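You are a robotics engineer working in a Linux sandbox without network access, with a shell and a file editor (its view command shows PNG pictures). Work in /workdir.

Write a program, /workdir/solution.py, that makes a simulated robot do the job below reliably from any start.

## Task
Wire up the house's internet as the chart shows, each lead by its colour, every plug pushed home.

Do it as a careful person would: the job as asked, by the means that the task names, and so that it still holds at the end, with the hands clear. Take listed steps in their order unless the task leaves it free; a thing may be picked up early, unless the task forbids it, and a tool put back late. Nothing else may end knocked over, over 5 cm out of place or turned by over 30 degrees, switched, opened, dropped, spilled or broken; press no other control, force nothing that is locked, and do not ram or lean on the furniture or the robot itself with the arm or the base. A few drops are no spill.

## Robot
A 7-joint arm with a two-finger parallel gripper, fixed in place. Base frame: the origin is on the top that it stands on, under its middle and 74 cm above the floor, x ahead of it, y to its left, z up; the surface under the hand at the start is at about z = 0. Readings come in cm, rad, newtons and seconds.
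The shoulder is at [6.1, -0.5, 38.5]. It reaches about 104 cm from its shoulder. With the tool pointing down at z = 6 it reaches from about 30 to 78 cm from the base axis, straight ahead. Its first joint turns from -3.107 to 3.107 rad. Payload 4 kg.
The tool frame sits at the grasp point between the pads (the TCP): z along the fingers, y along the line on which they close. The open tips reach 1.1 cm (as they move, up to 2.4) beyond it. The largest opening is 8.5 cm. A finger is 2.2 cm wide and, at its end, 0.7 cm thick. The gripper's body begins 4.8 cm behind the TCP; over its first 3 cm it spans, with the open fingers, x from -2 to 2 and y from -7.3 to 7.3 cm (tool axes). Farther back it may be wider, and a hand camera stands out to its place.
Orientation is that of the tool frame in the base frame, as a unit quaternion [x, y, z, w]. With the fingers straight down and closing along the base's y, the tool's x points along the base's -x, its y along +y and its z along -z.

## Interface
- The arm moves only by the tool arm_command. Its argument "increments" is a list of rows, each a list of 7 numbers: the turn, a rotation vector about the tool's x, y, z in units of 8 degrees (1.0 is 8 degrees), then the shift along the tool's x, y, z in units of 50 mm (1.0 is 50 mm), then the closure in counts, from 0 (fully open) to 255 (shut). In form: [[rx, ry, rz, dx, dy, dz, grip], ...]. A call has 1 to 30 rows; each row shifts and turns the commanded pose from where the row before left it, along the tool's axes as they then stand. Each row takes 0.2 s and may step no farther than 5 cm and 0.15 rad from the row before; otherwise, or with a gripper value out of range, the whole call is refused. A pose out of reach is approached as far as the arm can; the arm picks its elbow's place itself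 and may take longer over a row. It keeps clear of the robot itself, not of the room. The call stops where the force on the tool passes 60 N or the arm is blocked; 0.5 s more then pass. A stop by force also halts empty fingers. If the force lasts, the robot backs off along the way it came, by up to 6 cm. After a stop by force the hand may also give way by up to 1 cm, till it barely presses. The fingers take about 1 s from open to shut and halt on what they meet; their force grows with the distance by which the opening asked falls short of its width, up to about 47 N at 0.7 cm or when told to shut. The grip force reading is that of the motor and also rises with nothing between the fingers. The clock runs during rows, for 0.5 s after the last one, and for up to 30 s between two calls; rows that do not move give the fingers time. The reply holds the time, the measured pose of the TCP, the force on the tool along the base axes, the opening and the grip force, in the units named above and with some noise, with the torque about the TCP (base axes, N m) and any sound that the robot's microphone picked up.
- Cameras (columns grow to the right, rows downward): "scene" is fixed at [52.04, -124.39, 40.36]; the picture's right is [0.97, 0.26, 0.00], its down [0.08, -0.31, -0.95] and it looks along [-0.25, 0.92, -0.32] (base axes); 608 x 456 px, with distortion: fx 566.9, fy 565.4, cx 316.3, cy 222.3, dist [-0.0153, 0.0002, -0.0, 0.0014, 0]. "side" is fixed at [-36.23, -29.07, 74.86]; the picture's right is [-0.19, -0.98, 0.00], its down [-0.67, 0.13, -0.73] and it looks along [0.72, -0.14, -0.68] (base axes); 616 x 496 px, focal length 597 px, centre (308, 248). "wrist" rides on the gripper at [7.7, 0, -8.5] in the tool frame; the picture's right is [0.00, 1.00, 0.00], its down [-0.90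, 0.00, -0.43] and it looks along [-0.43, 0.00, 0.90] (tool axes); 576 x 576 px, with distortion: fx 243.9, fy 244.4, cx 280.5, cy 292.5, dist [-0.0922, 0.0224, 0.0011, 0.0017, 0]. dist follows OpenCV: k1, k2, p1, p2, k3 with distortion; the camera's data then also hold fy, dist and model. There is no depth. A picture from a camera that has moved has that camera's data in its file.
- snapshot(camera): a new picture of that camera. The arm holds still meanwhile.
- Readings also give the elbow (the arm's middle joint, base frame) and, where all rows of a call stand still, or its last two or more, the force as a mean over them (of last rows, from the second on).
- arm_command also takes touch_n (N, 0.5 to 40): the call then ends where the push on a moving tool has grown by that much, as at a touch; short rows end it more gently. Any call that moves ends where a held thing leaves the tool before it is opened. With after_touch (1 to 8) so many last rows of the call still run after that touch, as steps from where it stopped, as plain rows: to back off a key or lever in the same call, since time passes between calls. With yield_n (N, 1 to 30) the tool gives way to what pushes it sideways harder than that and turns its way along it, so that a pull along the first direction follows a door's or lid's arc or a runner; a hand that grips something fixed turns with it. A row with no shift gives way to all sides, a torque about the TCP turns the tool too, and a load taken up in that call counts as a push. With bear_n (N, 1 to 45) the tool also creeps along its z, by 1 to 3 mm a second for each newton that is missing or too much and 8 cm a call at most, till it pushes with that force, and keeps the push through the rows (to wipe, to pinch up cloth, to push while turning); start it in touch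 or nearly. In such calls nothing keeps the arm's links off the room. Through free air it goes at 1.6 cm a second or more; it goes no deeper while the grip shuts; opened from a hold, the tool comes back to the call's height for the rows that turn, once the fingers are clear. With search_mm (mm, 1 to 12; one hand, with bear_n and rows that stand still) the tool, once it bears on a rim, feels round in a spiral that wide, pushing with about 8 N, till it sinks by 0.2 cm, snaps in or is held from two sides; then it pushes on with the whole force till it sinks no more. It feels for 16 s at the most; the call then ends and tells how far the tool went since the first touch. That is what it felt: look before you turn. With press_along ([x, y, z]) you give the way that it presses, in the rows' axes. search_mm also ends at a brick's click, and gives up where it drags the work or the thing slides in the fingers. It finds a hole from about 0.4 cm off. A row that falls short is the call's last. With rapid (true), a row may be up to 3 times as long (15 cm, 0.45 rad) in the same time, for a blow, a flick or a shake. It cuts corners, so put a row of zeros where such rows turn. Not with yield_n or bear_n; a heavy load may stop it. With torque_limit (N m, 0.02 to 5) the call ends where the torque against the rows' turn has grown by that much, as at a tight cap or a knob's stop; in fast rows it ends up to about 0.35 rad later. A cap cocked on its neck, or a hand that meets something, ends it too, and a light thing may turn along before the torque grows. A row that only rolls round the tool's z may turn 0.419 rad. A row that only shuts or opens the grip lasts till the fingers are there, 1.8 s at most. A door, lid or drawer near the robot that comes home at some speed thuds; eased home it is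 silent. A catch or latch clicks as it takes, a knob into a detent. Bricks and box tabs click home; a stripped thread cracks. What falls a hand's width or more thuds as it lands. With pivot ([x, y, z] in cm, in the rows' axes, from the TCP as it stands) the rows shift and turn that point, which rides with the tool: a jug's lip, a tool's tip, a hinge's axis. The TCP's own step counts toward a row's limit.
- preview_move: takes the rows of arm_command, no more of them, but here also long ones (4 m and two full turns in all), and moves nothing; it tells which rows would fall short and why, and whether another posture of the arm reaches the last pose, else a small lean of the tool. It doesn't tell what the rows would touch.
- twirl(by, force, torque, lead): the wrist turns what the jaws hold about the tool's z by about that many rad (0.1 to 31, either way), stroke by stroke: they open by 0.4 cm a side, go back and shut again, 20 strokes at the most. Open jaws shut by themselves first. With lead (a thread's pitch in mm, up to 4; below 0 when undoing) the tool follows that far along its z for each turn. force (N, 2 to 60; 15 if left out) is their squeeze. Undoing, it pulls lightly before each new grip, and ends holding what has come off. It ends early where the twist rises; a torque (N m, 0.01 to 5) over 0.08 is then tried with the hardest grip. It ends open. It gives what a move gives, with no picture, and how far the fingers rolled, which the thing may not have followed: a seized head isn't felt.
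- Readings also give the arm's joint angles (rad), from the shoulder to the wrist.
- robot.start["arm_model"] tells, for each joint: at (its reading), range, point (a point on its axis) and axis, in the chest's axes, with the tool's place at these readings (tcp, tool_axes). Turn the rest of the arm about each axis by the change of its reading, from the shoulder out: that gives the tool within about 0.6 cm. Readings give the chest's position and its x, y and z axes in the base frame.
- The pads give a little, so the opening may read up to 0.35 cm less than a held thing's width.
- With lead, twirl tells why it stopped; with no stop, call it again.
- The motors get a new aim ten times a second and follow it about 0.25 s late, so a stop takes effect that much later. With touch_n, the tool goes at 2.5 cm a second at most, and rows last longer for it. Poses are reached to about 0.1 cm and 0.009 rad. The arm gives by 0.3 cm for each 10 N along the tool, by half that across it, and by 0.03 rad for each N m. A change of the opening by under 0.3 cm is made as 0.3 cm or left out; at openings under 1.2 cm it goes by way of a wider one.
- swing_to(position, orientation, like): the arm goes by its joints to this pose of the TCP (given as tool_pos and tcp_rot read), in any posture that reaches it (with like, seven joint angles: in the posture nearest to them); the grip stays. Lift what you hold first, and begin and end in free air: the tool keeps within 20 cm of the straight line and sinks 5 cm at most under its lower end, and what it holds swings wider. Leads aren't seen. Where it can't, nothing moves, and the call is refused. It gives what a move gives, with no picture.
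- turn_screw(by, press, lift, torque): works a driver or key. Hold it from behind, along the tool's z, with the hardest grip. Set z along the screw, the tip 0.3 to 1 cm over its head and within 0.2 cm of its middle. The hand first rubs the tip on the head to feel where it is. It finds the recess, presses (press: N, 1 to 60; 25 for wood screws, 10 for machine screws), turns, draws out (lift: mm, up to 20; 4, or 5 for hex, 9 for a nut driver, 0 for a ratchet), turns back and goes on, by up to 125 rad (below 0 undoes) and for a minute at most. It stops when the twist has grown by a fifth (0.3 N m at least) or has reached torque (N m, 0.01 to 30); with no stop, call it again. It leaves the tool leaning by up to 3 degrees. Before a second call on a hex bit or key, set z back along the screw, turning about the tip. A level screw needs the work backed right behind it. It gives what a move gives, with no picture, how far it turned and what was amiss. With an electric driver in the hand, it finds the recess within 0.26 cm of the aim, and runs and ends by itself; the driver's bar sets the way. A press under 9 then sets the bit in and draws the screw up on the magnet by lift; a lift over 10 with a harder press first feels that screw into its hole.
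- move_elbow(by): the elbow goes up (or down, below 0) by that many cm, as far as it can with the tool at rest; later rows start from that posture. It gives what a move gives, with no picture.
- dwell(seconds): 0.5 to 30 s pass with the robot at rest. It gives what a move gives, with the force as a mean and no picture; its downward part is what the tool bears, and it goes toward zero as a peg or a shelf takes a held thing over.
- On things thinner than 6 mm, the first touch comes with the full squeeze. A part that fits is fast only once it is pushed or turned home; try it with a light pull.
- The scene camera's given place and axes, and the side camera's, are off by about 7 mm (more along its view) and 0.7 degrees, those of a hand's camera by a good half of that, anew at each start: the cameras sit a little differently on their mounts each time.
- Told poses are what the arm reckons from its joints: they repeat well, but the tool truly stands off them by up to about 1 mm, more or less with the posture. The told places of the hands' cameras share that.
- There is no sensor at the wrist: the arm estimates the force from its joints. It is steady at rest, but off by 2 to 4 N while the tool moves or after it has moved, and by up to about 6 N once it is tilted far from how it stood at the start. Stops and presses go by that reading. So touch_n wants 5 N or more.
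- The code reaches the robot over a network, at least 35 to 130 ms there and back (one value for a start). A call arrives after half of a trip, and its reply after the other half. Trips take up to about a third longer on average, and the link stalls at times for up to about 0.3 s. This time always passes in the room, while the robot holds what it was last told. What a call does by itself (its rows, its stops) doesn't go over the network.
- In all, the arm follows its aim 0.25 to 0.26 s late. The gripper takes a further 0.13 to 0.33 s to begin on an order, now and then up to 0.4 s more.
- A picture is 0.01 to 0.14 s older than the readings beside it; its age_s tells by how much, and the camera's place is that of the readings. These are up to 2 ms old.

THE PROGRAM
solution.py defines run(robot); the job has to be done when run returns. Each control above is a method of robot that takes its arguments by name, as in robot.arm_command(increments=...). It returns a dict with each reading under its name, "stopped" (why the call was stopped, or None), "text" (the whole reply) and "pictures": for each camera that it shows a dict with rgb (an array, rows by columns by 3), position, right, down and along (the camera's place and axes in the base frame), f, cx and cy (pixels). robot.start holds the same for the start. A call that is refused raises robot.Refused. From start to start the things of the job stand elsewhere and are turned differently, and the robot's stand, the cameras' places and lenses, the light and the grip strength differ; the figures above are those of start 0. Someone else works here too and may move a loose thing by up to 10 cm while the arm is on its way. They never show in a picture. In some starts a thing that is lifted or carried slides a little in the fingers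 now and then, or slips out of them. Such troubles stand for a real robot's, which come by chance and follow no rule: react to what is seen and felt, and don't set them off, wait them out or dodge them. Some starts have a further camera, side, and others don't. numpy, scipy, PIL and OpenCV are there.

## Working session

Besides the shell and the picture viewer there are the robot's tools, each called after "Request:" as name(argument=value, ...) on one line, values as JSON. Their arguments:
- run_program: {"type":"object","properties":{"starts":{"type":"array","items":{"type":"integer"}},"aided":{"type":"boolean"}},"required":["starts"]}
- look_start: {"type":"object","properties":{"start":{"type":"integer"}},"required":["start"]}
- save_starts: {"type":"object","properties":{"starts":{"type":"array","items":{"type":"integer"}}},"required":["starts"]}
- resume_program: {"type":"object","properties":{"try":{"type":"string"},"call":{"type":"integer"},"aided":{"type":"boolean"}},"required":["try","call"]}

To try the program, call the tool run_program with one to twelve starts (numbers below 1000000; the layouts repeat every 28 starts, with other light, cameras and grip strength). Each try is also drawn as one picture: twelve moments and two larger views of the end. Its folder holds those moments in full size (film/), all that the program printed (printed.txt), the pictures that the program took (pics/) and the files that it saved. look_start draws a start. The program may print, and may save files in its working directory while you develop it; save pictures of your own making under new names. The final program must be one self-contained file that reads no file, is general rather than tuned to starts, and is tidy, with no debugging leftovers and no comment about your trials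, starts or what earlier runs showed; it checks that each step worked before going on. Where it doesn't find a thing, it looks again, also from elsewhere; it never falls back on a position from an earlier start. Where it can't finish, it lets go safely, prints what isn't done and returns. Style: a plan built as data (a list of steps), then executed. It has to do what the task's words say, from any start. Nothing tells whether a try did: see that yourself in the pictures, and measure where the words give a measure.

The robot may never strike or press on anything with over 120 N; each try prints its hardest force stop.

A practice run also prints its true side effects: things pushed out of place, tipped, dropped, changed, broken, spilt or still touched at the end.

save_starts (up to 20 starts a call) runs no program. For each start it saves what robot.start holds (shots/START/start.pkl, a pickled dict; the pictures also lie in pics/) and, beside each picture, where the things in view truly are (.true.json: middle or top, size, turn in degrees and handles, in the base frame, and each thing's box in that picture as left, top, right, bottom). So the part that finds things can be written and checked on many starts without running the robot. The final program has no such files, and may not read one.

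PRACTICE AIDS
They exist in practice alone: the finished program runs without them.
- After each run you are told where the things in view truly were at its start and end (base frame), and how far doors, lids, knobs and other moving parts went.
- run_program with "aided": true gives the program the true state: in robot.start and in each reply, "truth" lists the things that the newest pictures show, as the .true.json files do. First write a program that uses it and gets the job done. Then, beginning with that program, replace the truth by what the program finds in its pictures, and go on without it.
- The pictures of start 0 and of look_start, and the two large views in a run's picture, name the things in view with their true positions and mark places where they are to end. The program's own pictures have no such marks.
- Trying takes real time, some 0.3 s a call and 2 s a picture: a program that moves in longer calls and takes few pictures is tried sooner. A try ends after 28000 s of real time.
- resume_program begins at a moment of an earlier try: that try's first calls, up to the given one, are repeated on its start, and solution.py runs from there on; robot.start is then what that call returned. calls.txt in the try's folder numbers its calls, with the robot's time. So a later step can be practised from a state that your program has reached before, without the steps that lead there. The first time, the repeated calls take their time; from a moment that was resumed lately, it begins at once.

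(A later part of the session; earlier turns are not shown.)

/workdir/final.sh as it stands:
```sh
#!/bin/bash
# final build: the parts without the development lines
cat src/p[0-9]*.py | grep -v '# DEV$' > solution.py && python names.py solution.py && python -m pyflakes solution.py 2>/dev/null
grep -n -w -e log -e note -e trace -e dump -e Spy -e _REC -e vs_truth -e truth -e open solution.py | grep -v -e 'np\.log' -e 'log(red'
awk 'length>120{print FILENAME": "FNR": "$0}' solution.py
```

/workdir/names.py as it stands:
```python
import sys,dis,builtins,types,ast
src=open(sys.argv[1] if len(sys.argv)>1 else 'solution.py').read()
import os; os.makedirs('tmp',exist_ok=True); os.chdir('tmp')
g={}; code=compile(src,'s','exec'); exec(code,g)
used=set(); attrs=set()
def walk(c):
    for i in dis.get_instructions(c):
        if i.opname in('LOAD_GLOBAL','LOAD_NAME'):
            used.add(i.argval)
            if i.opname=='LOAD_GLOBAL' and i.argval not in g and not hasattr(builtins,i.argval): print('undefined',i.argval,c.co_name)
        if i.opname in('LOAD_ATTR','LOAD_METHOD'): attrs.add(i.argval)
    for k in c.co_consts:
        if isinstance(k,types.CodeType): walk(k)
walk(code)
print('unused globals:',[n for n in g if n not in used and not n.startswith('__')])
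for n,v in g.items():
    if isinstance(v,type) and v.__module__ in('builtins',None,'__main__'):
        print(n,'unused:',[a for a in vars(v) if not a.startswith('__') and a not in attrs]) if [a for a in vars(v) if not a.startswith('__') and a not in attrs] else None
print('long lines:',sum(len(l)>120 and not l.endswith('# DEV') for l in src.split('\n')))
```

```bash
cd /workdir && cat src/p7_job.py src/p4_site.py
```

```text
# ------------------------------------------------------------------ looking round

CLEAR_Z = 15.0                  # of the TCP: above the devices
OVERVIEW_STATIONS = (-24, -11, 2, 15, 28, 40)
CHART_LOOKS = [(along, inward, z) for inward, z in ((-2, 28), (-10, 31), (4, 26)) for along in (5, 11, -2, 18)]
# Directions from a plug to the camera, in the site's axes.
CLOSE_DIRECTIONS = [(0.45, -0.55, 1.0), (0.0, 0.0, 1.0), (-0.45, -0.55, 1.0)]
CLEAR_SCORE = 0.68              # of a plug that shows plainly


@dataclass
class End:
    """A loose end of a lead."""
    colour: str
    socket: tuple       # where it is to go
    plug: Pose
    mate: np.ndarray    # where the lead's other plug is
    shows: bool         # whether the plug was seen, or only the cable that leads to it
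    side: int           # -1 for the lead's left end, 1 for its right
    roll: float = 0.0   # how far its cable holds the plug turned about its length


def nearest_end(ends, place):
    return min(ends.values(), key=lambda end: np.linalg.norm(end.plug.place - place))


class Lookout:
    """Takes the hand's camera over the table and finds the loose ends of the leads."""

    def __init__(self, arm, site):
        self.arm, self.site = arm, site
        self.seated = {}        # socket: colour
        self.last_seen = {}     # colour: place along the row
        self.overviews = {}     # station: sight, since anything was last touched
        self.phantoms = []      # places where a plug seemed to be, and was not

    def seated_plugs(self, colour=None):
        return [self.site.seat(socket) for socket, name in self.seated.items() if colour in (None, name)]

    def empty_sockets(self, colour):
        return [socket for socket in self.site.chart[colour] if socket not in self.seated]

    def route(self, goal, floor=5.0):
        """Poses that lead to a goal, straight if that is clear and else over the top."""
        start = self.arm.pose
        direct = [drawn_in(pose) for pose in between(start, goal, 1.0)]
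        margins = [np.clip(0.25 * min(i + 1, len(direct) - 1 - i), 0.1, 1.2) for i in range(len(direct))]
        if all(self.site.admits(pose, self.arm.width, margin, floor) for pose, margin in zip(direct, margins)):
            return [drawn_in(pose) for pose in between(start, goal, 12.0)]
        up, over = (pose.at_height(max(pose.place[2], CLEAR_Z)) for pose in (start, goal))
        half_turn = turn(UP, (self.site.turn_of(goal) - self.site.turn_of(start)) / 2)
        middle = Pose((up.place + over.place) / 2, half_turn @ start.frame)
        return [drawn_in(pose) for pose in (up, *between(up, middle, 12.0), *between(middle, over, 12.0), goal)]

    def unwind(self, limit):
        """Go high over the table and take up the plain posture, if the arm has drifted far from it."""
        arm = self.arm
        if arm.winding() > limit:
            log("  unwind", arm.joints)  # DEV
            high = self.site.hand(np.clip(self.site.along(arm.pose.place), -5, 15), -20, 34)
            arm.move(drawn_in(arm.pose.at_height(max(arm.pose.place[2], CLEAR_Z))),
                     drawn_in(Pose(high.place, arm.pose.frame)), within=4.0)
            arm.unwind(high)

    def sight(self):
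        return Sight(self.arm.look(), self.arm.pose, max(self.arm.width, 1.0), self.site)

    def sight_from(self, poses):
        """A picture from the first of these poses that the arm can get to, or None."""
        poses = (pose for pose in poses if within_reach(pose, 0.8) and self.site.admits(pose, 3.0, 0.8, 5.5))
        for pose in islice(poses, 6):
            if self.arm.can_follow(*self.route(pose)):
                self.arm.move(*self.route(pose), within=1.0)
                return self.sight()
        return None

    def overview(self, along, inward=-13.0):
        """Add a picture from high above the station next to this place."""
        station = min(OVERVIEW_STATIONS, key=lambda station: abs(station - along)), inward
        if station not in self.overviews:
            self.arm.grip = grip_for(2.7)
            self.unwind(1.0)
            target = self.site.pose.points([*station, 0])
            sight = self.sight_from(camera_pose(target, self.site.yaw + yaw, 3, roll, 35, 14)
                                    for roll in (0, -15, 15, -30, -40) for yaw in (0, -25))
            if sight:
                self.overviews[station] = sight

    def read_chart(self):
        """The wiring that the chart shows; it looks from more places till two pictures agree."""
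        readings = []
        for along, inward, z in CHART_LOOKS:
            sight = self.sight_from(self.site.hand(along, inward - back, z, yaw, pitch)
                                    for pitch in (54, 45) for back in (0, 8) for yaw in (0, -20, 20))
            wiring = sight and wiring_in(sight.view, self.site)
            if wiring and wiring in readings:
                return wiring
            readings.append(wiring)
        raise Trouble("the chart could not be read")

    def close_sights(self, place, directions=CLOSE_DIRECTIONS):
        """Pictures of a place from near, from several directions."""
        poses = [camera_pose(place, self.site.yaw + yaw, pitch, roll, distance, aside)
                 for distance in (19, 22) for yaw in (0, -30, 30, -60) for pitch in (5, 20, 35)
                 for roll in (0, -12, 12, -25, 25, -40) for aside in (5, 18, 30)]
        cameras = np.array([pose.points(CAMERA) for pose in poses]) - place
        effort = (np.linalg.norm(cameras, axis=1)
                  + [angle_between(pose.frame, hand_frame(self.site.yaw, 5)) / 8 for pose in poses])
        sights = []
        for direction in unit(np.array(directions)) @ self.site.pose.frame.T:
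            cost = effort + np.degrees(np.arccos(np.clip(unit(cameras) @ direction, -1, 1)))
            for sight in sights:
                cost += 200 * (unit(cameras) @ unit(sight.view.place - place) > np.cos(np.radians(20)))
            sights += filter(None, [self.sight_from(poses[i] for i in np.argsort(cost) if cost[i] < 150)])
        return sights

    def plugs_in_view(self, colour, least_score):
        """The loose plugs of a colour that the overviews show, the likeliest first."""
        found = spot_plugs(self.overviews.values(), self.site, colour, self.seated_plugs())
        return [plug for score, plug in found if score > least_score and self.site.on_table(plug.place)
                and all(np.linalg.norm(plug.place - place) > 2.0 for place in self.phantoms)]

    def far_end(self, colour, plug, least_length):
        """About where a lead's other plug lies or leaves the table, by following the cable; or None."""
        cable = trace_cable(list(self.overviews.values()), colour, plug, CABLE_LENGTH + 2.0)
        while len(cable) > 1 and not self.site.on_table(cable[-1], 2.0):
            cable = cable[:-1]
        log("  traced", len(cable) / 2, self.site.pose.local(cable[-1]))  # DEV
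        if np.linalg.norm(np.diff(cable, axis=0), axis=1).sum() < least_length:
            return None
        near = [other for other in self.plugs_in_view(colour, 0.5) if np.linalg.norm(other.place - cable[-1]) < 2.5]
        return near[0] if near else Pose(cable[-1], level_frame(yaw_of(cable[-1] - cable[-5])))

    def hook_on(self, end):
        """A loose end that is wound round a lead just behind this plug, and where it passes under; or None."""
        for colour, over in crossings(list(self.overviews.values()), end.colour, end.plug, 10.0).items():
            if self.empty_sockets(colour):
                other = nearest_end(self.loose_ends(colour), over)
                under = crossings(list(self.overviews.values()), colour, other.plug, 26.0).get(end.colour)
                log("  hook?", colour, np.linalg.norm(other.plug.place - over), under is not None and np.linalg.norm(other.plug.place - under))  # DEV
                if under is not None and (np.linalg.norm(other.plug.place - over)
                                          < min(12.0, np.linalg.norm(other.plug.place - under))):
                    return other, under
        return None

    def pinned_length(self, end):
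        """How much of an end has run in under a finished lead, so that lifting it out would hook the two."""
        places = self.site.pose.local([end.plug.points([1.0, 0, 0]), end.mate, self.site.seat(end.socket).place])
        for colour in COLOURS:
            way = self.site.cable_way(self.site.chart[colour])
            inside = [cv2.pointPolygonTest(way, place, False) > 0 for place in places[:, :2].tolist()]
            if inside == [True, False, False] and not self.empty_sockets(colour):
                under = crossings(list(self.overviews.values()), end.colour, end.plug, 9.0).get(colour)
                if under is not None:
                    return np.linalg.norm(under - end.plug.place) + 2.0
        return 0.0

    def loose_ends(self, colour):
        """A lead's loose ends by their sockets; it looks from more places till it has them all.

        If only one plug of a free lead is to be found, that one stands for both.
        """
        sockets, anchors, plugs = self.empty_sockets(colour), self.seated_plugs(colour), []
        stations = sorted(OVERVIEW_STATIONS, key=lambda along: abs(along - self.last_seen.get(colour, 0)))
        for count, station in enumerate([(along, inward) for inward in (-13, -26) for along in stations], 1):
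            self.overview(*station)
            if count < 2 or not self.overviews:
                continue
            plugs = self.plugs_in_view(colour, CLEAR_SCORE if count < 6 else 0.55)[:len(sockets)]
            shown = len(plugs)
            if count >= 3 and len(plugs + anchors) == 1:
                plugs += filter(None, [self.far_end(colour, (plugs + anchors)[0], 34.0 if count < 6 else 10.0)])
            if len(plugs) == len(sockets):
                break
        else:
            if not plugs:
                raise Trouble("its loose plugs are not to be seen")
            plugs, shown = 2 * plugs, 2
        first, second = plugs + anchors
        rightness = (first.local(second.place)[1] - second.local(first.place)[1]
                     + 0.3 * (self.site.along(first.place) - self.site.along(second.place)))
        self.last_seen[colour] = np.mean([self.site.along(plug.place) for plug in plugs])
        log("  ends", count, [np.round(self.site.pose.local(p.place)[:2]).tolist() for p in plugs], "" if shown == len(plugs) else "TRACED")  # DEV
        ends = zip(sockets[::-1] if rightness > 0 else sockets, plugs, (second, first))
        return {socket: End(colour, socket, plug, mate.place, i < shown, 2 * self.site.chart[colour].index(socket) - 1)
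                for i, (socket, plug, mate) in enumerate(ends)}

    def examine(self, end):
        """Find a plug's exact pose; gives the least opening that fits over it, and the clutter round it."""
        colour, rough = end.colour, end.plug
        sights = self.close_sights(rough.place)
        nearest = sorted(self.overviews.values(), key=lambda sight: np.linalg.norm(sight.view.place - rough.place))
        sights += nearest[:3 - len(sights)]
        slack = (2.0, 2.0, 1.0, 25, 15, 30)
        plug, share = fit_plug(sights, colour, rough, slack)
        if share < 0.75:
            others = [rough @ Pose(np.zeros(3), level_frame(180)), rough.shifted(1.5 * UP)]
            plug, share = max([(plug, share), *(fit_plug(sights, colour, guess, slack) for guess in others)],
                              key=lambda fit: fit[1])
        if share < 0.6 or not self.site.on_table(plug.place):
            log("  phantom", share)  # DEV
            if end.shows:
                self.phantoms.append(rough.place)
                raise Trouble("the plug is not where it was seen")
            return None, Clutter(sights, colour, rough, self.seated_plugs())
        plug = sharpen_plug(sights, colour, plug, (0.4, 0.4, 0.4, 12, 6, 4))
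        yaw, pitch, roll = Rotation.from_matrix(plug.frame).as_euler("ZYX", degrees=True)
        note("examine", colour=colour, place=plug.place, frame=plug.frame, n=len(sights))  # DEV
        log("  plug", self.site.pose.local(plug.place).round(1), np.round([wrap(yaw - self.site.yaw), pitch, roll]), "q", share, vs_truth(self.arm, colour, plug))  # DEV
        end.plug, end.shows = Pose(plug.place, level_frame(yaw) @ turn([0, 1, 0], pitch)), True
        if plug.place[2] < PLUG_HEIGHT / 2 + 0.12 and abs(pitch) < 2.5:
            end.plug = Pose(np.r_[plug.place[:2], PLUG_HEIGHT / 2], level_frame(yaw))
        end.roll = roll if abs(roll) > 10 else 0.0
        opening = PLUG_WIDTH + 0.35 + PLUG_HEIGHT * np.sin(np.radians(np.clip(abs(roll) - 6, 0, 22)))
        return opening, Clutter(sights, colour, plug, self.seated_plugs())

    def crowding(self, end, cable, spots):
        """For poses of a plug on the table, the share of the room round it that other things take."""
        cell, corner = 0.4, np.array([-50.0, -36.0])
        grid = self.site.pose.points(plane_grid(np.r_[corner, 0], cell * heading(90), cell * heading(0),
                                                range(100), range(275)))
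        own = np.r_[end.plug.points([(2, 0, 0), (0, 0, 0), (-1.5, 0, 0)]), cable]
        apart = np.linalg.norm(grid[:, :, None, :2] - own[:, :2], axis=3).min(axis=2) > 2.0
        layers = np.ones((5, *apart.shape))
        for sight in self.overviews.values():
            others = sight.fingers + sum(sight.colour[name] for name in COLOURS if name != end.colour)
            unseen = np.linalg.norm((grid - sight.view.place)[..., :2], axis=2) > 26.0
            for layer, z in zip(layers, (0.3, 1.0, 1.7, 2.4, 3.1)):
                np.minimum(layer, unseen + sight.at(others, grid + z * UP, 1.0)
                           + apart * sight.at(sight.colour[end.colour], grid + z * UP), out=layer)
        patch = lattice(np.arange(-4, 2.6, cell), np.arange(-2.6, 2.7, cell), [0.0])
        cells = (self.site.pose.local([spot.points(patch) for spot in spots])[..., :2] - corner) / cell
        return ndimage.map_coordinates(layers.max(axis=0), np.moveaxis(cells, -1, 0), order=0, cval=1.0).mean(axis=1)


# ------------------------------------------------------------------ surveying the site

TRAVEL_Z = 40.0
# Close looks at the sockets: place along the row, then the hand's yaw, pitch and roll.
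SURVEY_LOOKS = [(-18, 0, 35, 0), (-15, 25, 30, -10), (-9, -20, 35, 12), (-2, 25, 35, 0),
                (2, -25, 22, -12), (11, 10, 30, 15), (19, -10, 35, -15), (25, 15, 30, -15),
                (25, -30, 30, 0), (29, -15, 25, -22)]


class Site:
    """The row of devices.  Its own axes are along the row, inward and up, from the router's foot."""

    def __init__(self, fronts):
        self.fronts = fronts
        router = fronts["router"]
        self.yaw = router.yaw
        self.pose = Pose(router.foot, level_frame(self.yaw - 90))
        self.wood = None        # the table's tint and brightness
        self.chart = {}         # colour: the lead's left and right socket

    def device_shapes(self):
        return [self.pose.points([(box.place + side * (box.width / 2 + 0.2), inward, z) for side in (-1, 0, 1)
                                  for inward in (-0.2, BOX_DEPTH) for z in (0, box.height + 0.1)])
                for box in BOXES.values()]

    def hand(self, along, inward, z, yaw=0.0, pitch=0.0):
        return Pose(self.pose.points([along, inward, z]), hand_frame(self.yaw + yaw, pitch))

    def seat(self, socket):
        """The pose of a plug that is home in this socket."""
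        front = self.fronts[socket[0]]
        return Pose(front.socket(socket[1]) - BODY_FRONT * front.inward, level_frame(front.yaw))

    def along(self, place):
        return self.pose.local(place)[..., 0]

    def inward(self, place):
        return self.pose.local(place)[..., 1]

    def on_table(self, place, margin=0.5):
        return place[2] > 0 and self.inward(place) > margin - TABLE_DEPTH

    def cable_way(self, sockets):
        """Where a cable lies that runs straight out from one socket or in a loop between two."""
        ends = [self.along(self.seat(socket).place) for socket in sockets]
        if len(ends) == 1:
            return np.float32([(ends[0] - 0.1, 0), (ends[0], -15), (ends[0] + 0.1, 0)])
        span, angles = np.ptp(ends), np.linspace(0, np.pi, 30)
        loop = np.c_[np.mean(ends) - span / 2 * np.cos(angles),
                     -3.0 - (23.3 - 0.37 * span) * np.abs(np.sin(angles)) ** (0.75 + span / 28)]
        return np.float32([(min(ends), 0), *loop, (max(ends), 0)])

    def intrusion(self, way, plug):
        """How far a plug would have to move to be outside a cable's way, with room for the fingers."""
        spine = self.pose.local(plug.points([(NOSE_END, 0, 0), (0, 0, 0), (BOOT_END, 0, 0)]))[:, :2]
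        return max(cv2.pointPolygonTest(way, point, True) + room
                   for point, room in zip(spine.tolist(), (1.0, 2.8, 1.8)))

    def clearance(self, points):
        """How far points stay from the devices and from the chart that leans back behind them."""
        along, inward, z = np.moveaxis(self.pose.local(points), -1, 0)
        gaps = [BOX_DEPTH + 0.2 * z - inward]
        for box in BOXES.values():
            gaps.append(np.max([np.abs(along - box.place) - box.width / 2, -inward, z - box.height], axis=0))
        return np.min(gaps, axis=0)

    def turn_of(self, hand):
        """How far the hand is turned to the left from facing the devices."""
        return wrap(yaw_of(-hand.frame[:, 0]) - self.yaw - 40) + 40

    def admits(self, hand, opening, margin=0.15, floor=-0.08):
        """Whether the arm reaches this pose with the hand clear of the equipment and above a floor."""
        wrist = wrist_of(hand)
        twist = wrap(self.yaw - yaw_of(wrist - SHOULDER) - 90) + self.turn_of(hand) - 90
        if not (within_reach(hand) and self.pose.local(wrist)[1] < 4.0
                and abs(twist) < WRIST_TWIST and -110 < self.turn_of(hand) < 145):
            return False
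        outline = hand.points(hand_outline(opening))
        return self.clearance(outline).min() > margin and outline[:, 2].min() > floor


def rough_rows(arm):
    """Sightings of the row, first by the fixed cameras, then from above by the hand's."""
    for camera in ("side", "scene"):
        if camera in arm.robot.start["pictures"]:
            yield find_row(View(arm.robot.start["pictures"][camera]))
    for radius in (45, 35, 55):
        for azimuth in (-65, -20, 25, -100, 70):
            arm.swing(Pose(SHOULDER * [1, 1, 0] + radius * heading(azimuth) + TRAVEL_Z * UP,
                           hand_frame(azimuth + 100, 10)))
            yield find_row(arm.look())


def locate_row(arm, guess):
    """The devices' fronts near a guess, seen by the hand's camera from a safe distance; or None."""
    site = Site(row_at(*guess))
    arm.swing(site.hand(0, -18, TRAVEL_Z))
    for along, z in ((0, 24), (5, 27), (-4, 25)):
        arm.move(site.hand(along, -17, z, pitch=25), within=2.0)
        found = place_row(arm.look(), guess)
        if found:
            return row_at(*found)
    return None


def measure_row(arm, fronts):
    """The fronts' exact places, and how the hand's camera sits on its mount; None unless all sockets show."""
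    site, views, mount = Site(fronts), [], arm.mount
    for distance in (20, 22, 18):
        for along, yaw, pitch, roll in SURVEY_LOOKS:
            hand = camera_pose(site.pose.points([along, 0, SOCKET_Z]), site.yaw + yaw, pitch, roll, distance)
            if site.admits(hand, 8.5, margin=1.0) and within_reach(hand, 1.0):
                arm.move(hand.shifted(-3 * fronts["router"].inward), hand)
                views.append(arm.look())
        for reach in (1.3, 0.4, 0.25):
            fronts, mount, seen = adjust(views, fronts, mount, reach)
        if len(seen) >= 20 and all((name, label) in seen for name, box in BOXES.items() for label in box.sockets):
            return fronts, mount
    return None


def survey(arm):
    """Find the devices and measure their sockets."""
    arm.move(arm.pose.at_height(TRAVEL_Z))
    for guess in filter(None, rough_rows(arm)):
        fronts = locate_row(arm, guess)
        measured = fronts and measure_row(arm, fronts)
        if measured:
            fronts, arm.mount = measured
            return Site(fronts)
        arm.move(drawn_in(arm.pose.at_height(TRAVEL_Z)), within=3.0)
    raise Trouble("the modem, router and room panel were not found")
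```

```bash
cd /workdir && ./final.sh; cp solution.py tmp/final_2.py; rm -rf src_v9; cp -r src src_v9; wc -l solution.py; tail -30 solution.py
```

```text
unused globals: ['run']
long lines: 0
1201:        """About how many cables are in the way of the open fingers."""
2038 solution.py
    """
    anchoring = [(action, colour, chart[colour][1]) for colour in ANCHORED
                 for action in (Electrician.uncross, Electrician.make_way, Electrician.connect)]
    wiring = []
    for colour in COLOURS:
        sockets = chart[colour][::-1] if colour in RIGHT_END_FIRST else chart[colour]
        wiring += [(action, colour, *sockets)
                   for action in (Electrician.unhook, Electrician.make_way, Electrician.connect)]
        wiring.append((Electrician.mend,))
    return anchoring + 3 * [*wiring, (Electrician.inspect,)]


def perform(job, action, *arguments):
    """Carry out one step; False if it did not work."""
    try:
        action(job, *arguments)
    except job.setbacks as trouble:
        print(f"{action.__name__}: {trouble}")
        return False
    return True


def run(robot):
    job = Electrician(robot)
    try:
        if all(perform(job, *step) for step in PREPARATION):
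            for step in build_plan(job.chart):
                perform(job, *step)
    finally:
        job.finish()
```

Request:
run_program(starts=[1012,1013,1014,1015,1016,1017,1018,1019,1020,1021,1022,1023])

```text
start 1012: the program ran to its end; ended at 1001 s after 751 calls; force stops 0; side effects: none; picture: runs/047_start1012/film.png
truly, at the start (base frame, cm): yellow lead middle [45.7, -27.7, 0.5]; yellow plug middle [42.6, -15.7, 0.7], turned -2.0 degrees; yellow plug middle [49.3, -15.8, 0.7], turned 1.0 degrees; blue lead middle [61.3, -25.8, 0.4]; blue plug middle [59.2, -13.3, 0.7], turned -10.0 degrees; blue plug middle [67.1, -14.8, 0.7], turned -7.0 degrees; green lead middle [26.7, -27.3, 0.4]; green plug middle [21.1, -16.0, 0.7], turned 8.0 degrees; green plug middle [29.0, -14.9, 0.7], turned 8.0 degrees; red lead middle [69.2, -38.4, 0.1]; red plug middle [66.7, -26.1, 0.7], turned -10.0 degrees; red plug middle [77.4, -27.7, 0.7], turned -22.0 degrees; grey lead middle [48.3, -25.2, 0.4]; grey plug middle [46.3, -11.9, 0.7], turned -9.0 degrees; grey plug middle [55.1, -15.2, 0.7], turned -11.0 degrees; wiring chart middle [37.8, 11.9, 13.3], turned 5.0 degrees
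truly, at the end (base frame, cm): yellow lead middle [29.7, -19.7, 1.8]; yellow plug middle [24.5, -8.3, 3.4], turned 0.0 degrees; yellow plug middle [37.0, -8.3, 3.4], turned 1.0 degrees; blue lead middle [53.6, -18.5, 1.6]; blue plug middle [41.2, -8.3, 3.4], turned 0.0 degrees; blue plug middle [64.6, -8.3, 3.4], turned 0.0 degrees; green lead middle [57.9, -18.3, 2.4]; green plug middle [44.5, -8.3, 3.3], turned 0.0 degrees; green plug middle [71.1, -8.3, 3.4], turned -1.0 degrees; red lead middle [54.6, -19.9, 1.7]; red plug middle [47.8, -8.3, 3.4], turned 0.0 degrees; red plug middle [61.2, -8.3, 3.4], turned 0.0 degrees; grey lead middle [61.5, -15.7, 2.9]; grey plug middle [51.2, -8.3, 3.4], turned 2.0 degrees; grey plug middle [77.7, -8.3, 3.4], turned -2.0 degrees; wiring chart middle [37.8, 11.9, 13.3], turned 5.0 degrees
blue lead: the arm met resistance on its way
All ten plugs are home.

start 1013: the program ran to its end; ended at 1234 s after 899 calls; force stops 0; side effects: none; picture: runs/047_start1013/film.png
truly, at the start (base frame, cm): yellow lead middle [26.0, -45.6, 0.5]; yellow plug middle [31.4, -34.2, 0.7], turned -44.0 degrees; yellow plug middle [37.2, -39.8, 0.7], turned -44.0 degrees; blue lead middle [36.7, -57.4, 0.4]; blue plug middle [45.4, -48.2, 0.7], turned -62.0 degrees; blue plug middle [49.1, -55.3, 0.7], turned -62.0 degrees; green lead middle [3.7, -32.1, 0.4]; green plug middle [13.8, -24.7, 0.7], turned -72.0 degrees; green plug middle [16.3, -32.3, 0.7], turned -72.0 degrees; red lead middle [45.5, -69.2, 0.4]; red plug middle [53.6, -59.6, 0.7], turned -59.0 degrees; red plug middle [57.8, -66.4, 0.7], turned -59.0 degrees; grey lead middle [27.1, -48.1, 0.4]; grey plug middle [33.5, -37.3, 0.7], turned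 -49.0 degrees; grey plug middle [38.7, -43.3, 0.7], turned -49.0 degrees
truly, at the end (base frame, cm): yellow lead middle [17.6, -31.4, 1.7]; yellow plug middle [22.1, -19.6, 3.4], turned -45.0 degrees; yellow plug middle [30.9, -28.4, 3.4], turned -47.0 degrees; blue lead middle [34.7, -47.1, 1.7]; blue plug middle [33.9, -31.4, 3.4], turned -46.0 degrees; blue plug middle [50.4, -47.9, 3.4], turned -46.0 degrees; green lead middle [38.7, -50.3, 2.4]; green plug middle [36.2, -33.8, 3.4], turned -45.0 degrees; green plug middle [55.1, -52.6, 3.4], turned -46.0 degrees; red lead middle [36.2, -49.9, 1.8]; red plug middle [38.6, -36.2, 3.4], turned -43.0 degrees; red plug middle [48.1, -45.6, 3.4], turned -45.0 degrees; grey lead middle [43.2, -54.8, 1.9]; grey plug middle [40.9, -38.5, 3.4], turned -44.0 degrees; grey plug middle [59.7, -57.3, 3.4], turned -47.0 degrees; wiring chart middle [62.8, -26.8, 13.3], turned -39.0 degrees
green lead: the plug has not stayed in its socket
yellow lead: the plug does not go in
All ten plugs are home.

start 1014: the program ran to its end; ended at 932 s after 695 calls; force stops 0; side effects: none; picture: runs/047_start1014/film.png
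truly, at the start (base frame, cm): yellow lead middle [10.4, -41.9, 0.4]; yellow plug middle [16.1, -30.6, 0.7], turned -45.0 degrees; yellow plug middle [21.8, -36.3, 0.7], turned -45.0 degrees; blue lead middle [26.5, -50.5, 0.4]; blue plug middle [36.8, -43.1, 0.7], turned -72.0 degrees; blue plug middle [39.1, -50.8, 0.7], turned -73.0 degrees; green lead middle [-6.2, -37.1, 0.3]; green plug middle [2.3, -27.7, 0.7], turned -60.0 degrees; green plug middle [6.2, -34.7, 0.7], turned -60.0 degrees; red lead middle [23.7, -70.6, 0.1]; red plug middle [31.2, -60.5, 0.7], turned -55.0 degrees; red plug middle [35.7, -67.1, 0.7], turned -55.0 degrees; grey lead middle [19.2, -50.7, 0.5]; grey plug middle [26.3, -40.8, 0.7], turned -57.0 degrees; grey plug middle [31.5, -46.8, 0.7], turned -56.0 degrees
truly, at the end (base frame, cm): yellow lead middle [11.3, -32.4, 1.8]; yellow plug middle [15.0, -19.7, 3.4], turned -45.0 degrees; yellow plug middle [23.9, -28.5, 3.4], turned -45.0 degrees; blue lead middle [27.6, -47.1, 1.6]; blue plug middle [26.8, -31.5, 3.4], turned -46.0 degrees; blue plug middle [43.3, -47.9, 3.4], turned -46.0 degrees; green lead middle [31.6, -50.3, 2.4]; green plug middle [29.2, -33.8, 3.3], turned -45.0 degrees; green plug middle [48.0, -52.6, 3.4], turned -45.0 degrees; red lead middle [28.1, -49.2, 1.7]; red plug middle [31.5, -36.1, 3.4], turned -45.0 degrees; red plug middle [41.0, -45.6, 3.4], turned -45.0 degrees; grey lead middle [35.7, -54.1, 2.0]; grey plug middle [33.8, -38.6, 3.4], turned -44.0 degrees; grey plug middle [52.6, -57.2, 3.4], turned -47.0 degrees; wiring chart middle [52.3, -20.3, 13.3], turned -51.0 degrees
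blue lead: the arm met resistance on its way
green lead: the fingers closed on more than the plug
All ten plugs are home.

start 1015: the program ran to its end; ended at 908 s after 691 calls; force stops 0; side effects: none; picture: runs/047_start1015/film.png
truly, at the start (base frame, cm): yellow lead middle [13.7, -35.0, 0.4]; yellow plug middle [19.4, -23.8, 0.7], turned -45.0 degrees; yellow plug middle [25.0, -29.4, 0.7], turned -45.0 degrees; blue lead middle [33.7, -56.1, 0.4]; blue plug middle [38.5, -44.1, 0.7], turned -39.0 degrees; blue plug middle [44.1, -49.7, 0.7], turned -37.0 degrees; green lead middle [1.4, -24.6, 0.4]; green plug middle [10.6, -16.0, 0.7], turned -65.0 degrees; green plug middle [13.9, -23.3, 0.7], turned -65.0 degrees; red lead middle [33.7, -63.6, 0.5]; red plug middle [38.4, -51.2, 0.7], turned -38.0 degrees; red plug middle [44.6, -58.1, 0.7], turned -40.0 degrees; grey lead middle [18.4, -45.8, 0.4]; grey plug middle [26.7, -36.3, 0.7], turned -60.0 degrees; grey plug middle [30.7, -43.3, 0.7], turned -60.0 degrees
truly, at the end (base frame, cm): yellow lead middle [14.9, -28.9, 1.8]; yellow plug middle [18.6, -16.1, 3.4], turned -44.0 degrees; yellow plug middle [27.4, -24.9, 3.4], turned -45.0 degrees; blue lead middle [31.2, -43.7, 1.6]; blue plug middle [30.4, -27.9, 3.4], turned -44.0 degrees; blue plug middle [46.9, -44.4, 3.4], turned -46.0 degrees; green lead middle [35.0, -46.8, 2.3]; green plug middle [32.7, -30.3, 3.3], turned -44.0 degrees; green plug middle [51.5, -49.1, 3.4], turned -47.0 degrees; red lead middle [31.7, -45.7, 1.7]; red plug middle [35.1, -32.6, 3.4], turned -44.0 degrees; red plug middle [44.5, -42.1, 3.4], turned -45.0 degrees; grey lead middle [39.9, -51.4, 1.7]; grey plug middle [37.4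, -34.9, 3.4], turned -44.0 degrees; grey plug middle [56.2, -53.7, 3.4], turned -46.0 degrees; wiring chart middle [62.1, -27.7, 13.3], turned -48.0 degrees
All ten plugs are home.

start 1016: the program ran to its end; ended at 922 s after 700 calls; force stops 0; side effects: none; picture: runs/047_start1016/film.png
truly, at the start (base frame, cm): yellow lead middle [11.6, -42.0, 0.4]; yellow plug middle [18.0, -31.1, 0.7], turned -48.0 degrees; yellow plug middle [23.3, -37.1, 0.7], turned -49.0 degrees; blue lead middle [19.7, -55.5, 0.4]; blue plug middle [29.0, -45.1, 0.7], turned -60.0 degrees; blue plug middle [32.7, -59.1, 0.7], turned -85.0 degrees; green lead middle [-3.9, -27.4, 0.4]; green plug middle [5.6, -19.2, 0.7], turned -67.0 degrees; green plug middle [8.6, -26.6, 0.7], turned -68.0 degrees; red lead middle [36.7, -74.5, 0.4]; red plug middle [43.2, -63.7, 0.7], turned -50.0 degrees; red plug middle [48.4, -69.8, 0.7], turned -50.0 degrees; grey lead middle [18.5, -51.9, 0.5]; grey plug middle [24.9, -41.3, 0.7], turned -49.0 degrees; grey plug middle [30.3, -47.0, 0.7], turned -50.0 degrees
truly, at the end (base frame, cm): yellow lead middle [11.3, -32.4, 1.8]; yellow plug middle [15.0, -19.6, 3.4], turned -45.0 degrees; yellow plug middle [23.9, -28.5, 3.4], turned -45.0 degrees; blue lead middle [27.5, -47.1, 1.7]; blue plug middle [26.8, -31.5, 3.4], turned -45.0 degrees; blue plug middle [43.3, -47.9, 3.4], turned -47.0 degrees; green lead middle [31.6, -50.4, 2.3]; green plug middle [29.2, -33.8, 3.3], turned -45.0 degrees; green plug middle [47.9, -52.6, 3.4], turned -47.0 degrees; red lead middle [28.5, -49.5, 1.7]; red plug middle [31.5, -36.2, 3.4], turned -43.0 degrees; red plug middle [41.0, -45.6, 3.4], turned -45.0 degrees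; grey lead middle [36.2, -54.8, 1.7]; grey plug middle [33.9, -38.5, 3.4], turned -44.0 degrees; grey plug middle [52.6, -57.3, 3.4], turned -46.0 degrees; wiring chart middle [54.0, -22.2, 13.3], turned -51.0 degrees
green lead: the plug does not go in
All ten plugs are home.

start 1017: the program ran to its end; ended at 1014 s after 760 calls; force stops 0; side effects: none; picture: runs/047_start1017/film.png
truly, at the start (base frame, cm): yellow lead middle [39.7, -24.7, 0.4]; yellow plug middle [36.6, -12.5, 0.7], turned -4.0 degrees; yellow plug middle [44.6, -13.1, 0.7], turned -3.0 degrees; blue lead middle [55.1, -26.2, 0.4]; blue plug middle [55.3, -14.0, 0.7], turned -18.0 degrees; blue plug middle [61.4, -15.5, 0.7], turned -15.0 degrees; green lead middle [25.5, -18.5, 0.4]; green plug middle [23.6, -6.0, 0.7], turned -10.0 degrees; green plug middle [31.5, -7.4, 0.7], turned -10.0 degrees; red lead middle [75.4, -22.6, 0.4]; red plug middle [70.9, -10.8, 0.7], turned 3.0 degrees; red plug middle [78.9, -10.4, 0.7], turned 3.0 degrees; grey lead middle [42.8, -22.8, 0.5]; grey plug middle [41.3, -10.2, 0.7], turned -12.0 degrees; grey plug middle [49.0, -12.1, 0.7], turned -10.0 degrees
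truly, at the end (base frame, cm): yellow lead middle [26.0, -15.0, 1.8]; yellow plug middle [19.5, -3.3, 3.4], turned 0.0 degrees; yellow plug middle [32.0, -3.3, 3.4], turned 0.0 degrees; blue lead middle [47.8, -13.8, 1.7]; blue plug middle [36.2, -3.3, 3.4], turned 1.0 degrees; blue plug middle [59.5, -3.3, 3.4], turned -1.0 degrees; green lead middle [52.9, -13.2, 2.4]; green plug middle [39.5, -3.3, 3.4], turned 0.0 degrees; green plug middle [66.2, -3.3, 3.4], turned 0.0 degrees; red lead middle [49.8, -14.9, 1.8]; red plug middle [42.8, -3.3, 3.4], turned 0.0 degrees; red plug middle [56.3, -3.3, 3.4], turned 0.0 degrees; grey lead middle [57.7, -12.2, 2.8]; grey plug middle [46.1, -3.3, 3.4], turned 1.0 degrees; grey plug middle [72.7, -3.4, 3.4], turned -2.0 degrees; wiring chart middle [35.3, 18.9, 13.3], turned -7.0 degrees
All ten plugs are home.

start 1018: the program ran to its end; ended at 1257 s after 959 calls; force stops 0; side effects: none; picture: runs/047_start1018/film.png
truly, at the start (base frame, cm): yellow lead middle [18.6, -47.5, 0.5]; yellow plug middle [20.6, -34.7, 0.7], turned -27.0 degrees; yellow plug middle [26.7, -38.8, 0.8], turned -21.0 degrees; blue lead middle [30.2, -65.3, 0.4]; blue plug middle [37.5, -55.0, 0.7], turned -54.0 degrees; blue plug middle [42.2, -61.5, 0.7], turned -54.0 degrees; green lead middle [11.3, -35.5, 0.4]; green plug middle [13.1, -23.1, 0.7], turned -27.0 degrees; green plug middle [20.2, -26.7, 0.7], turned -27.0 degrees; red lead middle [47.4, -75.1, 0.4]; red plug middle [51.4, -63.2, 0.7], turned -37.0 degrees; red plug middle [57.8, -68.0, 0.7], turned -37.0 degrees; grey lead middle [24.2, -55.2, 0.5]; grey plug middle [29.8, -44.8, 0.7], turned -51.0 degrees; grey plug middle [35.3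, -48.6, 0.7], turned -41.0 degrees; wiring chart middle [47.7, -23.6, 13.3], turned -47.0 degrees
truly, at the end (base frame, cm): yellow lead middle [16.6, -37.1, 2.2]; yellow plug middle [18.6, -23.2, 3.4], turned -45.0 degrees; yellow plug middle [27.3, -32.0, 3.4], turned -45.0 degrees; blue lead middle [31.7, -50.8, 1.8]; blue plug middle [30.4, -35.0, 3.4], turned -45.0 degrees; blue plug middle [46.8, -51.5, 3.4], turned -46.0 degrees; green lead middle [35.1, -53.8, 2.4]; green plug middle [32.7, -37.3, 3.3], turned -45.0 degrees; green plug middle [51.5, -56.1, 3.4], turned -46.0 degrees; red lead middle [32.2, -53.1, 1.8]; red plug middle [35.1, -39.7, 3.4], turned -43.0 degrees; red plug middle [44.6, -49.2, 3.4], turned -45.0 degrees; grey lead middle [39.3, -55.2, 3.1]; grey plug middle [37.4, -42.1, 3.4], turned -43.0 degrees; grey plug middle [56.1, -60.8, 3.4], turned -47.0 degrees; wiring chart middle [47.7, -23.6, 13.3], turned -47.0 degrees
grey lead: the arm met resistance on its way
blue lead: the arm met resistance on its way
green lead: the plug does not go in
green lead: the plug does not go in
All ten plugs are home.

start 1019: the program ran to its end; ended at 2512 s after 2001 calls; force stops 0; side effects: none; picture: runs/047_start1019/film.png
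truly, at the start (base frame, cm): yellow lead middle [26.4, -24.2, 0.4]; yellow plug middle [24.2, -11.8, 0.7], turned -9.0 degrees; yellow plug middle [32.1, -13.0, 0.7], turned -9.0 degrees; blue lead middle [55.1, -27.4, 0.5]; blue plug middle [55.8, -14.8, 0.7], turned -22.0 degrees; blue plug middle [63.3, -17.8, 0.7], turned -21.0 degrees; green lead middle [22.8, -35.3, 0.4]; green plug middle [16.7, -24.3, 0.7], turned 10.0 degrees; green plug middle [24.6, -22.7, 0.8], turned 9.0 degrees; red lead middle [72.9, -28.5, 0.4]; red plug middle [67.9, -16.9, 0.7], turned 5.0 degrees; red plug middle [75.9, -16.2, 0.7], turned 5.0 degrees; grey lead middle [47.7, -29.0, 0.5]; grey plug middle [41.8, -17.6, 0.7], turned 11.0 degrees; grey plug middle [49.6, -17.0, 0.8], turned 11.0 degrees; wiring chart middle [41.8, 16.6, 13.3], turned 10.0 degrees
truly, at the end (base frame, cm): yellow lead middle [25.8, -20.0, 1.8]; yellow plug middle [19.5, -8.3, 3.4], turned 0.0 degrees; yellow plug middle [32.0, -8.3, 3.4], turned 0.0 degrees; blue lead middle [48.0, -18.8, 1.9]; blue plug middle [33.5, -22.2, 1.0], turned 14.0 degrees; blue plug middle [59.6, -8.3, 3.3], turned 1.0 degrees; green lead middle [53.0, -18.4, 2.6]; green plug middle [39.6, -8.3, 3.4], turned 2.0 degrees; green plug middle [66.1, -8.3, 3.4], turned -2.0 degrees; red lead middle [49.4, -20.0, 1.9]; red plug middle [42.8, -8.3, 3.4], turned 1.0 degrees; red plug middle [56.2, -8.3, 3.4], turned -2.0 degrees; grey lead middle [58.5, -15.1, 2.9]; grey plug middle [72.7, -8.3, 3.4], turned -2.0 degrees; grey plug middle [46.1, -8.5, 3.4], turned 1.0 degrees; wiring chart middle [41.8, 16.6, 13.3], turned 10.0 degrees
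blue lead: the arm met resistance on its way
blue lead: the arm met resistance on its way
blue lead: the arm met resistance on its way
blue lead: the arm met resistance on its way
blue lead: the plug does not go in
blue lead: the fingers closed on more than the plug
blue lead: the plug has not stayed in its socket
blue lead: the plug does not go in
blue lead: the plug does not go in
blue lead: the fingers closed on more than the plug
Not done: blue lead into router 1

start 1020: the program ran to its end; ended at 938 s after 720 calls; force stops 0; side effects: none; picture: runs/047_start1020/film.png
truly, at the start (base frame, cm): yellow lead middle [43.9, -31.8, 0.5]; yellow plug middle [37.2, -20.9, 0.7], turned 16.0 degrees; yellow plug middle [44.8, -19.5, 0.7], turned 15.0 degrees; blue lead middle [64.3, -26.2, 0.4]; blue plug middle [56.1, -16.6, 0.7], turned 22.0 degrees; blue plug middle [63.6, -13.6, 0.7], turned 22.0 degrees; green lead middle [17.0, -30.2, 0.4]; green plug middle [15.8, -17.7, 0.7], turned -13.0 degrees; green plug middle [23.6, -19.4, 0.7], turned -13.0 degrees; red lead middle [75.3, -26.8, 0.4]; red plug middle [68.5, -16.2, 0.7], turned 14.0 degrees; red plug middle [76.3, -14.2, 0.7], turned 14.0 degrees; grey lead middle [45.7, -24.3, 0.4]; grey plug middle [40.4, -12.7, 0.7], turned 6.0 degrees; grey plug middle [48.5, -12.1, 0.7], turned 7.0 degrees; wiring chart middle [52.8, 18.7, 13.3], turned 3.0 degrees
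truly, at the end (base frame, cm): yellow lead middle [25.9, -20.0, 1.8]; yellow plug middle [19.5, -8.3, 3.4], turned 0.0 degrees; yellow plug middle [32.0, -8.3, 3.4], turned 0.0 degrees; blue lead middle [47.8, -18.8, 1.6]; blue plug middle [36.2, -8.3, 3.4], turned 1.0 degrees; blue plug middle [59.5, -8.3, 3.4], turned -1.0 degrees; green lead middle [52.9, -18.3, 2.5]; green plug middle [39.5, -8.3, 3.4], turned 0.0 degrees; green plug middle [66.1, -8.3, 3.4], turned -1.0 degrees; red lead middle [49.3, -19.9, 1.7]; red plug middle [42.8, -8.3, 3.4], turned 0.0 degrees; red plug middle [56.2, -8.3, 3.4], turned -1.0 degrees; grey lead middle [59.4, -18.3, 2.1]; grey plug middle [46.1, -8.3, 3.4], turned 1.0 degrees; grey plug middle [72.7, -8.3, 3.4], turned -1.0 degrees
red lead: the plug does not go in
green lead: the fingers met something on their way down
All ten plugs are home.

start 1021: the program ran to its end; ended at 760 s after 575 calls; force stops 0; side effects: none; picture: runs/047_start1021/film.png
truly, at the start (base frame, cm): yellow lead middle [30.1, -20.3, 0.4]; yellow plug middle [29.1, -7.8, 0.7], turned -14.0 degrees; yellow plug middle [36.8, -9.6, 0.7], turned -14.0 degrees; blue lead middle [62.3, -27.1, 0.4]; blue plug middle [54.4, -17.3, 0.7], turned 20.0 degrees; blue plug middle [61.9, -14.6, 0.7], turned 20.0 degrees; green lead middle [31.7, -29.4, 0.4]; green plug middle [24.1, -19.3, 0.8], turned 17.0 degrees; green plug middle [31.7, -16.7, 0.7], turned 20.0 degrees; red lead middle [75.1, -26.6, 0.4]; red plug middle [70.3, -14.9, 0.7], turned 4.0 degrees; red plug middle [78.3, -14.4, 0.7], turned 4.0 degrees; grey lead middle [44.8, -18.4, 0.4]; grey plug middle [41.1, -6.4, 0.7], turned -1.0 degrees; grey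 plug middle [49.1, -6.5, 0.7], turned -1.0 degrees; wiring chart middle [38.9, 20.9, 13.3], turned -2.0 degrees
truly, at the end (base frame, cm): yellow lead middle [25.9, -14.9, 1.8]; yellow plug middle [19.5, -3.3, 3.4], turned 0.0 degrees; yellow plug middle [32.0, -3.3, 3.4], turned 0.0 degrees; blue lead middle [47.9, -13.8, 1.6]; blue plug middle [36.2, -3.3, 3.4], turned 1.0 degrees; blue plug middle [59.5, -3.3, 3.4], turned -1.0 degrees; green lead middle [52.9, -13.3, 2.5]; green plug middle [39.5, -3.3, 3.4], turned 0.0 degrees; green plug middle [66.1, -3.3, 3.4], turned -1.0 degrees; red lead middle [50.5, -14.7, 1.8]; red plug middle [42.8, -3.3, 3.4], turned 1.0 degrees; red plug middle [56.3, -3.3, 3.4], turned 0.0 degrees; grey lead middle [59.3, -13.2, 1.9]; grey plug middle [46.1, -3.3, 3.4], turned 1.0 degrees; grey plug middle [72.7, -3.3, 3.4], turned -1.0 degrees; wiring chart middle [38.9, 20.9, 13.3], turned -2.0 degrees
All ten plugs are home.

start 1022: the program ran to its end; ended at 1009 s after 743 calls; force stops 0; side effects: none; picture: runs/047_start1022/film.png
truly, at the start (base frame, cm): yellow lead middle [19.8, -46.1, 0.6]; yellow plug middle [24.9, -34.6, 0.7], turned -43.0 degrees; yellow plug middle [30.9, -39.9, 0.7], turned -42.0 degrees; blue lead middle [19.3, -58.3, 0.4]; blue plug middle [26.1, -47.6, 0.7], turned -50.0 degrees; blue plug middle [31.1, -53.8, 0.7], turned -51.0 degrees; green lead middle [5.8, -32.2, 0.4]; green plug middle [8.0, -19.8, 0.7], turned -29.0 degrees; green plug middle [15.0, -23.7, 0.7], turned -29.0 degrees; red lead middle [39.1, -68.3, 0.4]; red plug middle [47.0, -58.5, 0.7], turned -58.0 degrees; red plug middle [51.3, -65.3, 0.7], turned -58.0 degrees; grey lead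 middle [22.8, -48.5, 0.5]; grey plug middle [28.3, -37.3, 0.7], turned -44.0 degrees; grey plug middle [34.1, -42.8, 0.7], turned -44.0 degrees; wiring chart middle [45.9, -15.4, 13.3], turned -47.0 degrees
truly, at the end (base frame, cm): yellow lead middle [10.7, -31.5, 1.7]; yellow plug middle [15.0, -19.6, 3.4], turned -46.0 degrees; yellow plug middle [23.9, -28.5, 3.4], turned -45.0 degrees; blue lead middle [27.6, -47.1, 1.6]; blue plug middle [26.8, -31.4, 3.4], turned -45.0 degrees; blue plug middle [43.3, -47.9, 3.4], turned -46.0 degrees; green lead middle [31.6, -50.3, 2.4]; green plug middle [29.2, -33.8, 3.4], turned -45.0 degrees; green plug middle [48.0, -52.6, 3.4], turned -45.0 degrees; red lead middle [28.2, -49.2, 1.8]; red plug middle [31.5, -36.1, 3.4], turned -45.0 degrees; red plug middle [41.0, -45.6, 3.4], turned -45.0 degrees; grey lead middle [36.1, -54.8, 1.8]; grey plug middle [33.9, -38.5, 3.4], turned -44.0 degrees; grey plug middle [52.6, -57.2, 3.4], turned -47.0 degrees; wiring chart middle [45.9, -15.4, 13.3], turned -47.0 degrees
blue lead: the plug has not stayed in its socket
All ten plugs are home.

start 1023: the program ran to its end; ended at 905 s after 695 calls; force stops 0; side effects: none; picture: runs/047_start1023/film.png
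truly, at the start (base frame, cm): yellow lead middle [38.5, -7.1, 0.4]; yellow plug middle [31.3, 3.3, 0.7], turned 17.0 degrees; yellow plug middle [38.9, 5.6, 0.7], turned 17.0 degrees; blue lead middle [71.7, 6.3, 0.3]; blue plug middle [60.7, 12.9, 0.7], turned 42.0 degrees; blue plug middle [67.1, 17.9, 0.7], turned 38.0 degrees; green lead middle [48.1, -17.0, 0.3]; green plug middle [40.1, -7.8, 0.7], turned 22.0 degrees; green plug middle [47.1, -4.1, 0.7], turned 21.0 degrees; red lead middle [76.8, 17.9, 0.4]; red plug middle [67.8, 26.7, 0.7], turned 27.0 degrees; red plug middle [74.9, 30.3, 0.7], turned 27.0 degrees; grey lead middle [58.6, 4.7, 0.4]; grey plug middle [46.8, 9.8, 0.7], turned 48.0 degrees; grey plug middle [52.6, 15.4, 0.7], turned 51.0 degrees
truly, at the end (base frame, cm): yellow lead middle [39.5, -2.9, 1.8]; yellow plug middle [26.7, 0.9, 3.4], turned 45.0 degrees; yellow plug middle [35.5, 9.7, 3.4], turned 45.0 degrees; blue lead middle [54.2, 13.5, 1.6]; blue plug middle [38.6, 12.7, 3.4], turned 46.0 degrees; blue plug middle [55.0, 29.2, 3.4], turned 45.0 degrees; green lead middle [57.4, 17.4, 2.5]; green plug middle [40.9, 15.0, 3.4], turned 45.0 degrees; green plug middle [59.7, 33.9, 3.4], turned 44.0 degrees; red lead middle [56.2, 13.9, 1.8]; red plug middle [43.2, 17.4, 3.4], turned 45.0 degrees; red plug middle [52.7, 26.9, 3.4], turned 45.0 degrees; grey lead middle [61.9, 22.0, 1.9]; grey plug middle [45.5, 19.7, 3.4], turned 46.0 degrees; grey plug middle [64.3, 38.5, 3.4], turned 44.0 degrees
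All ten plugs are home.
```

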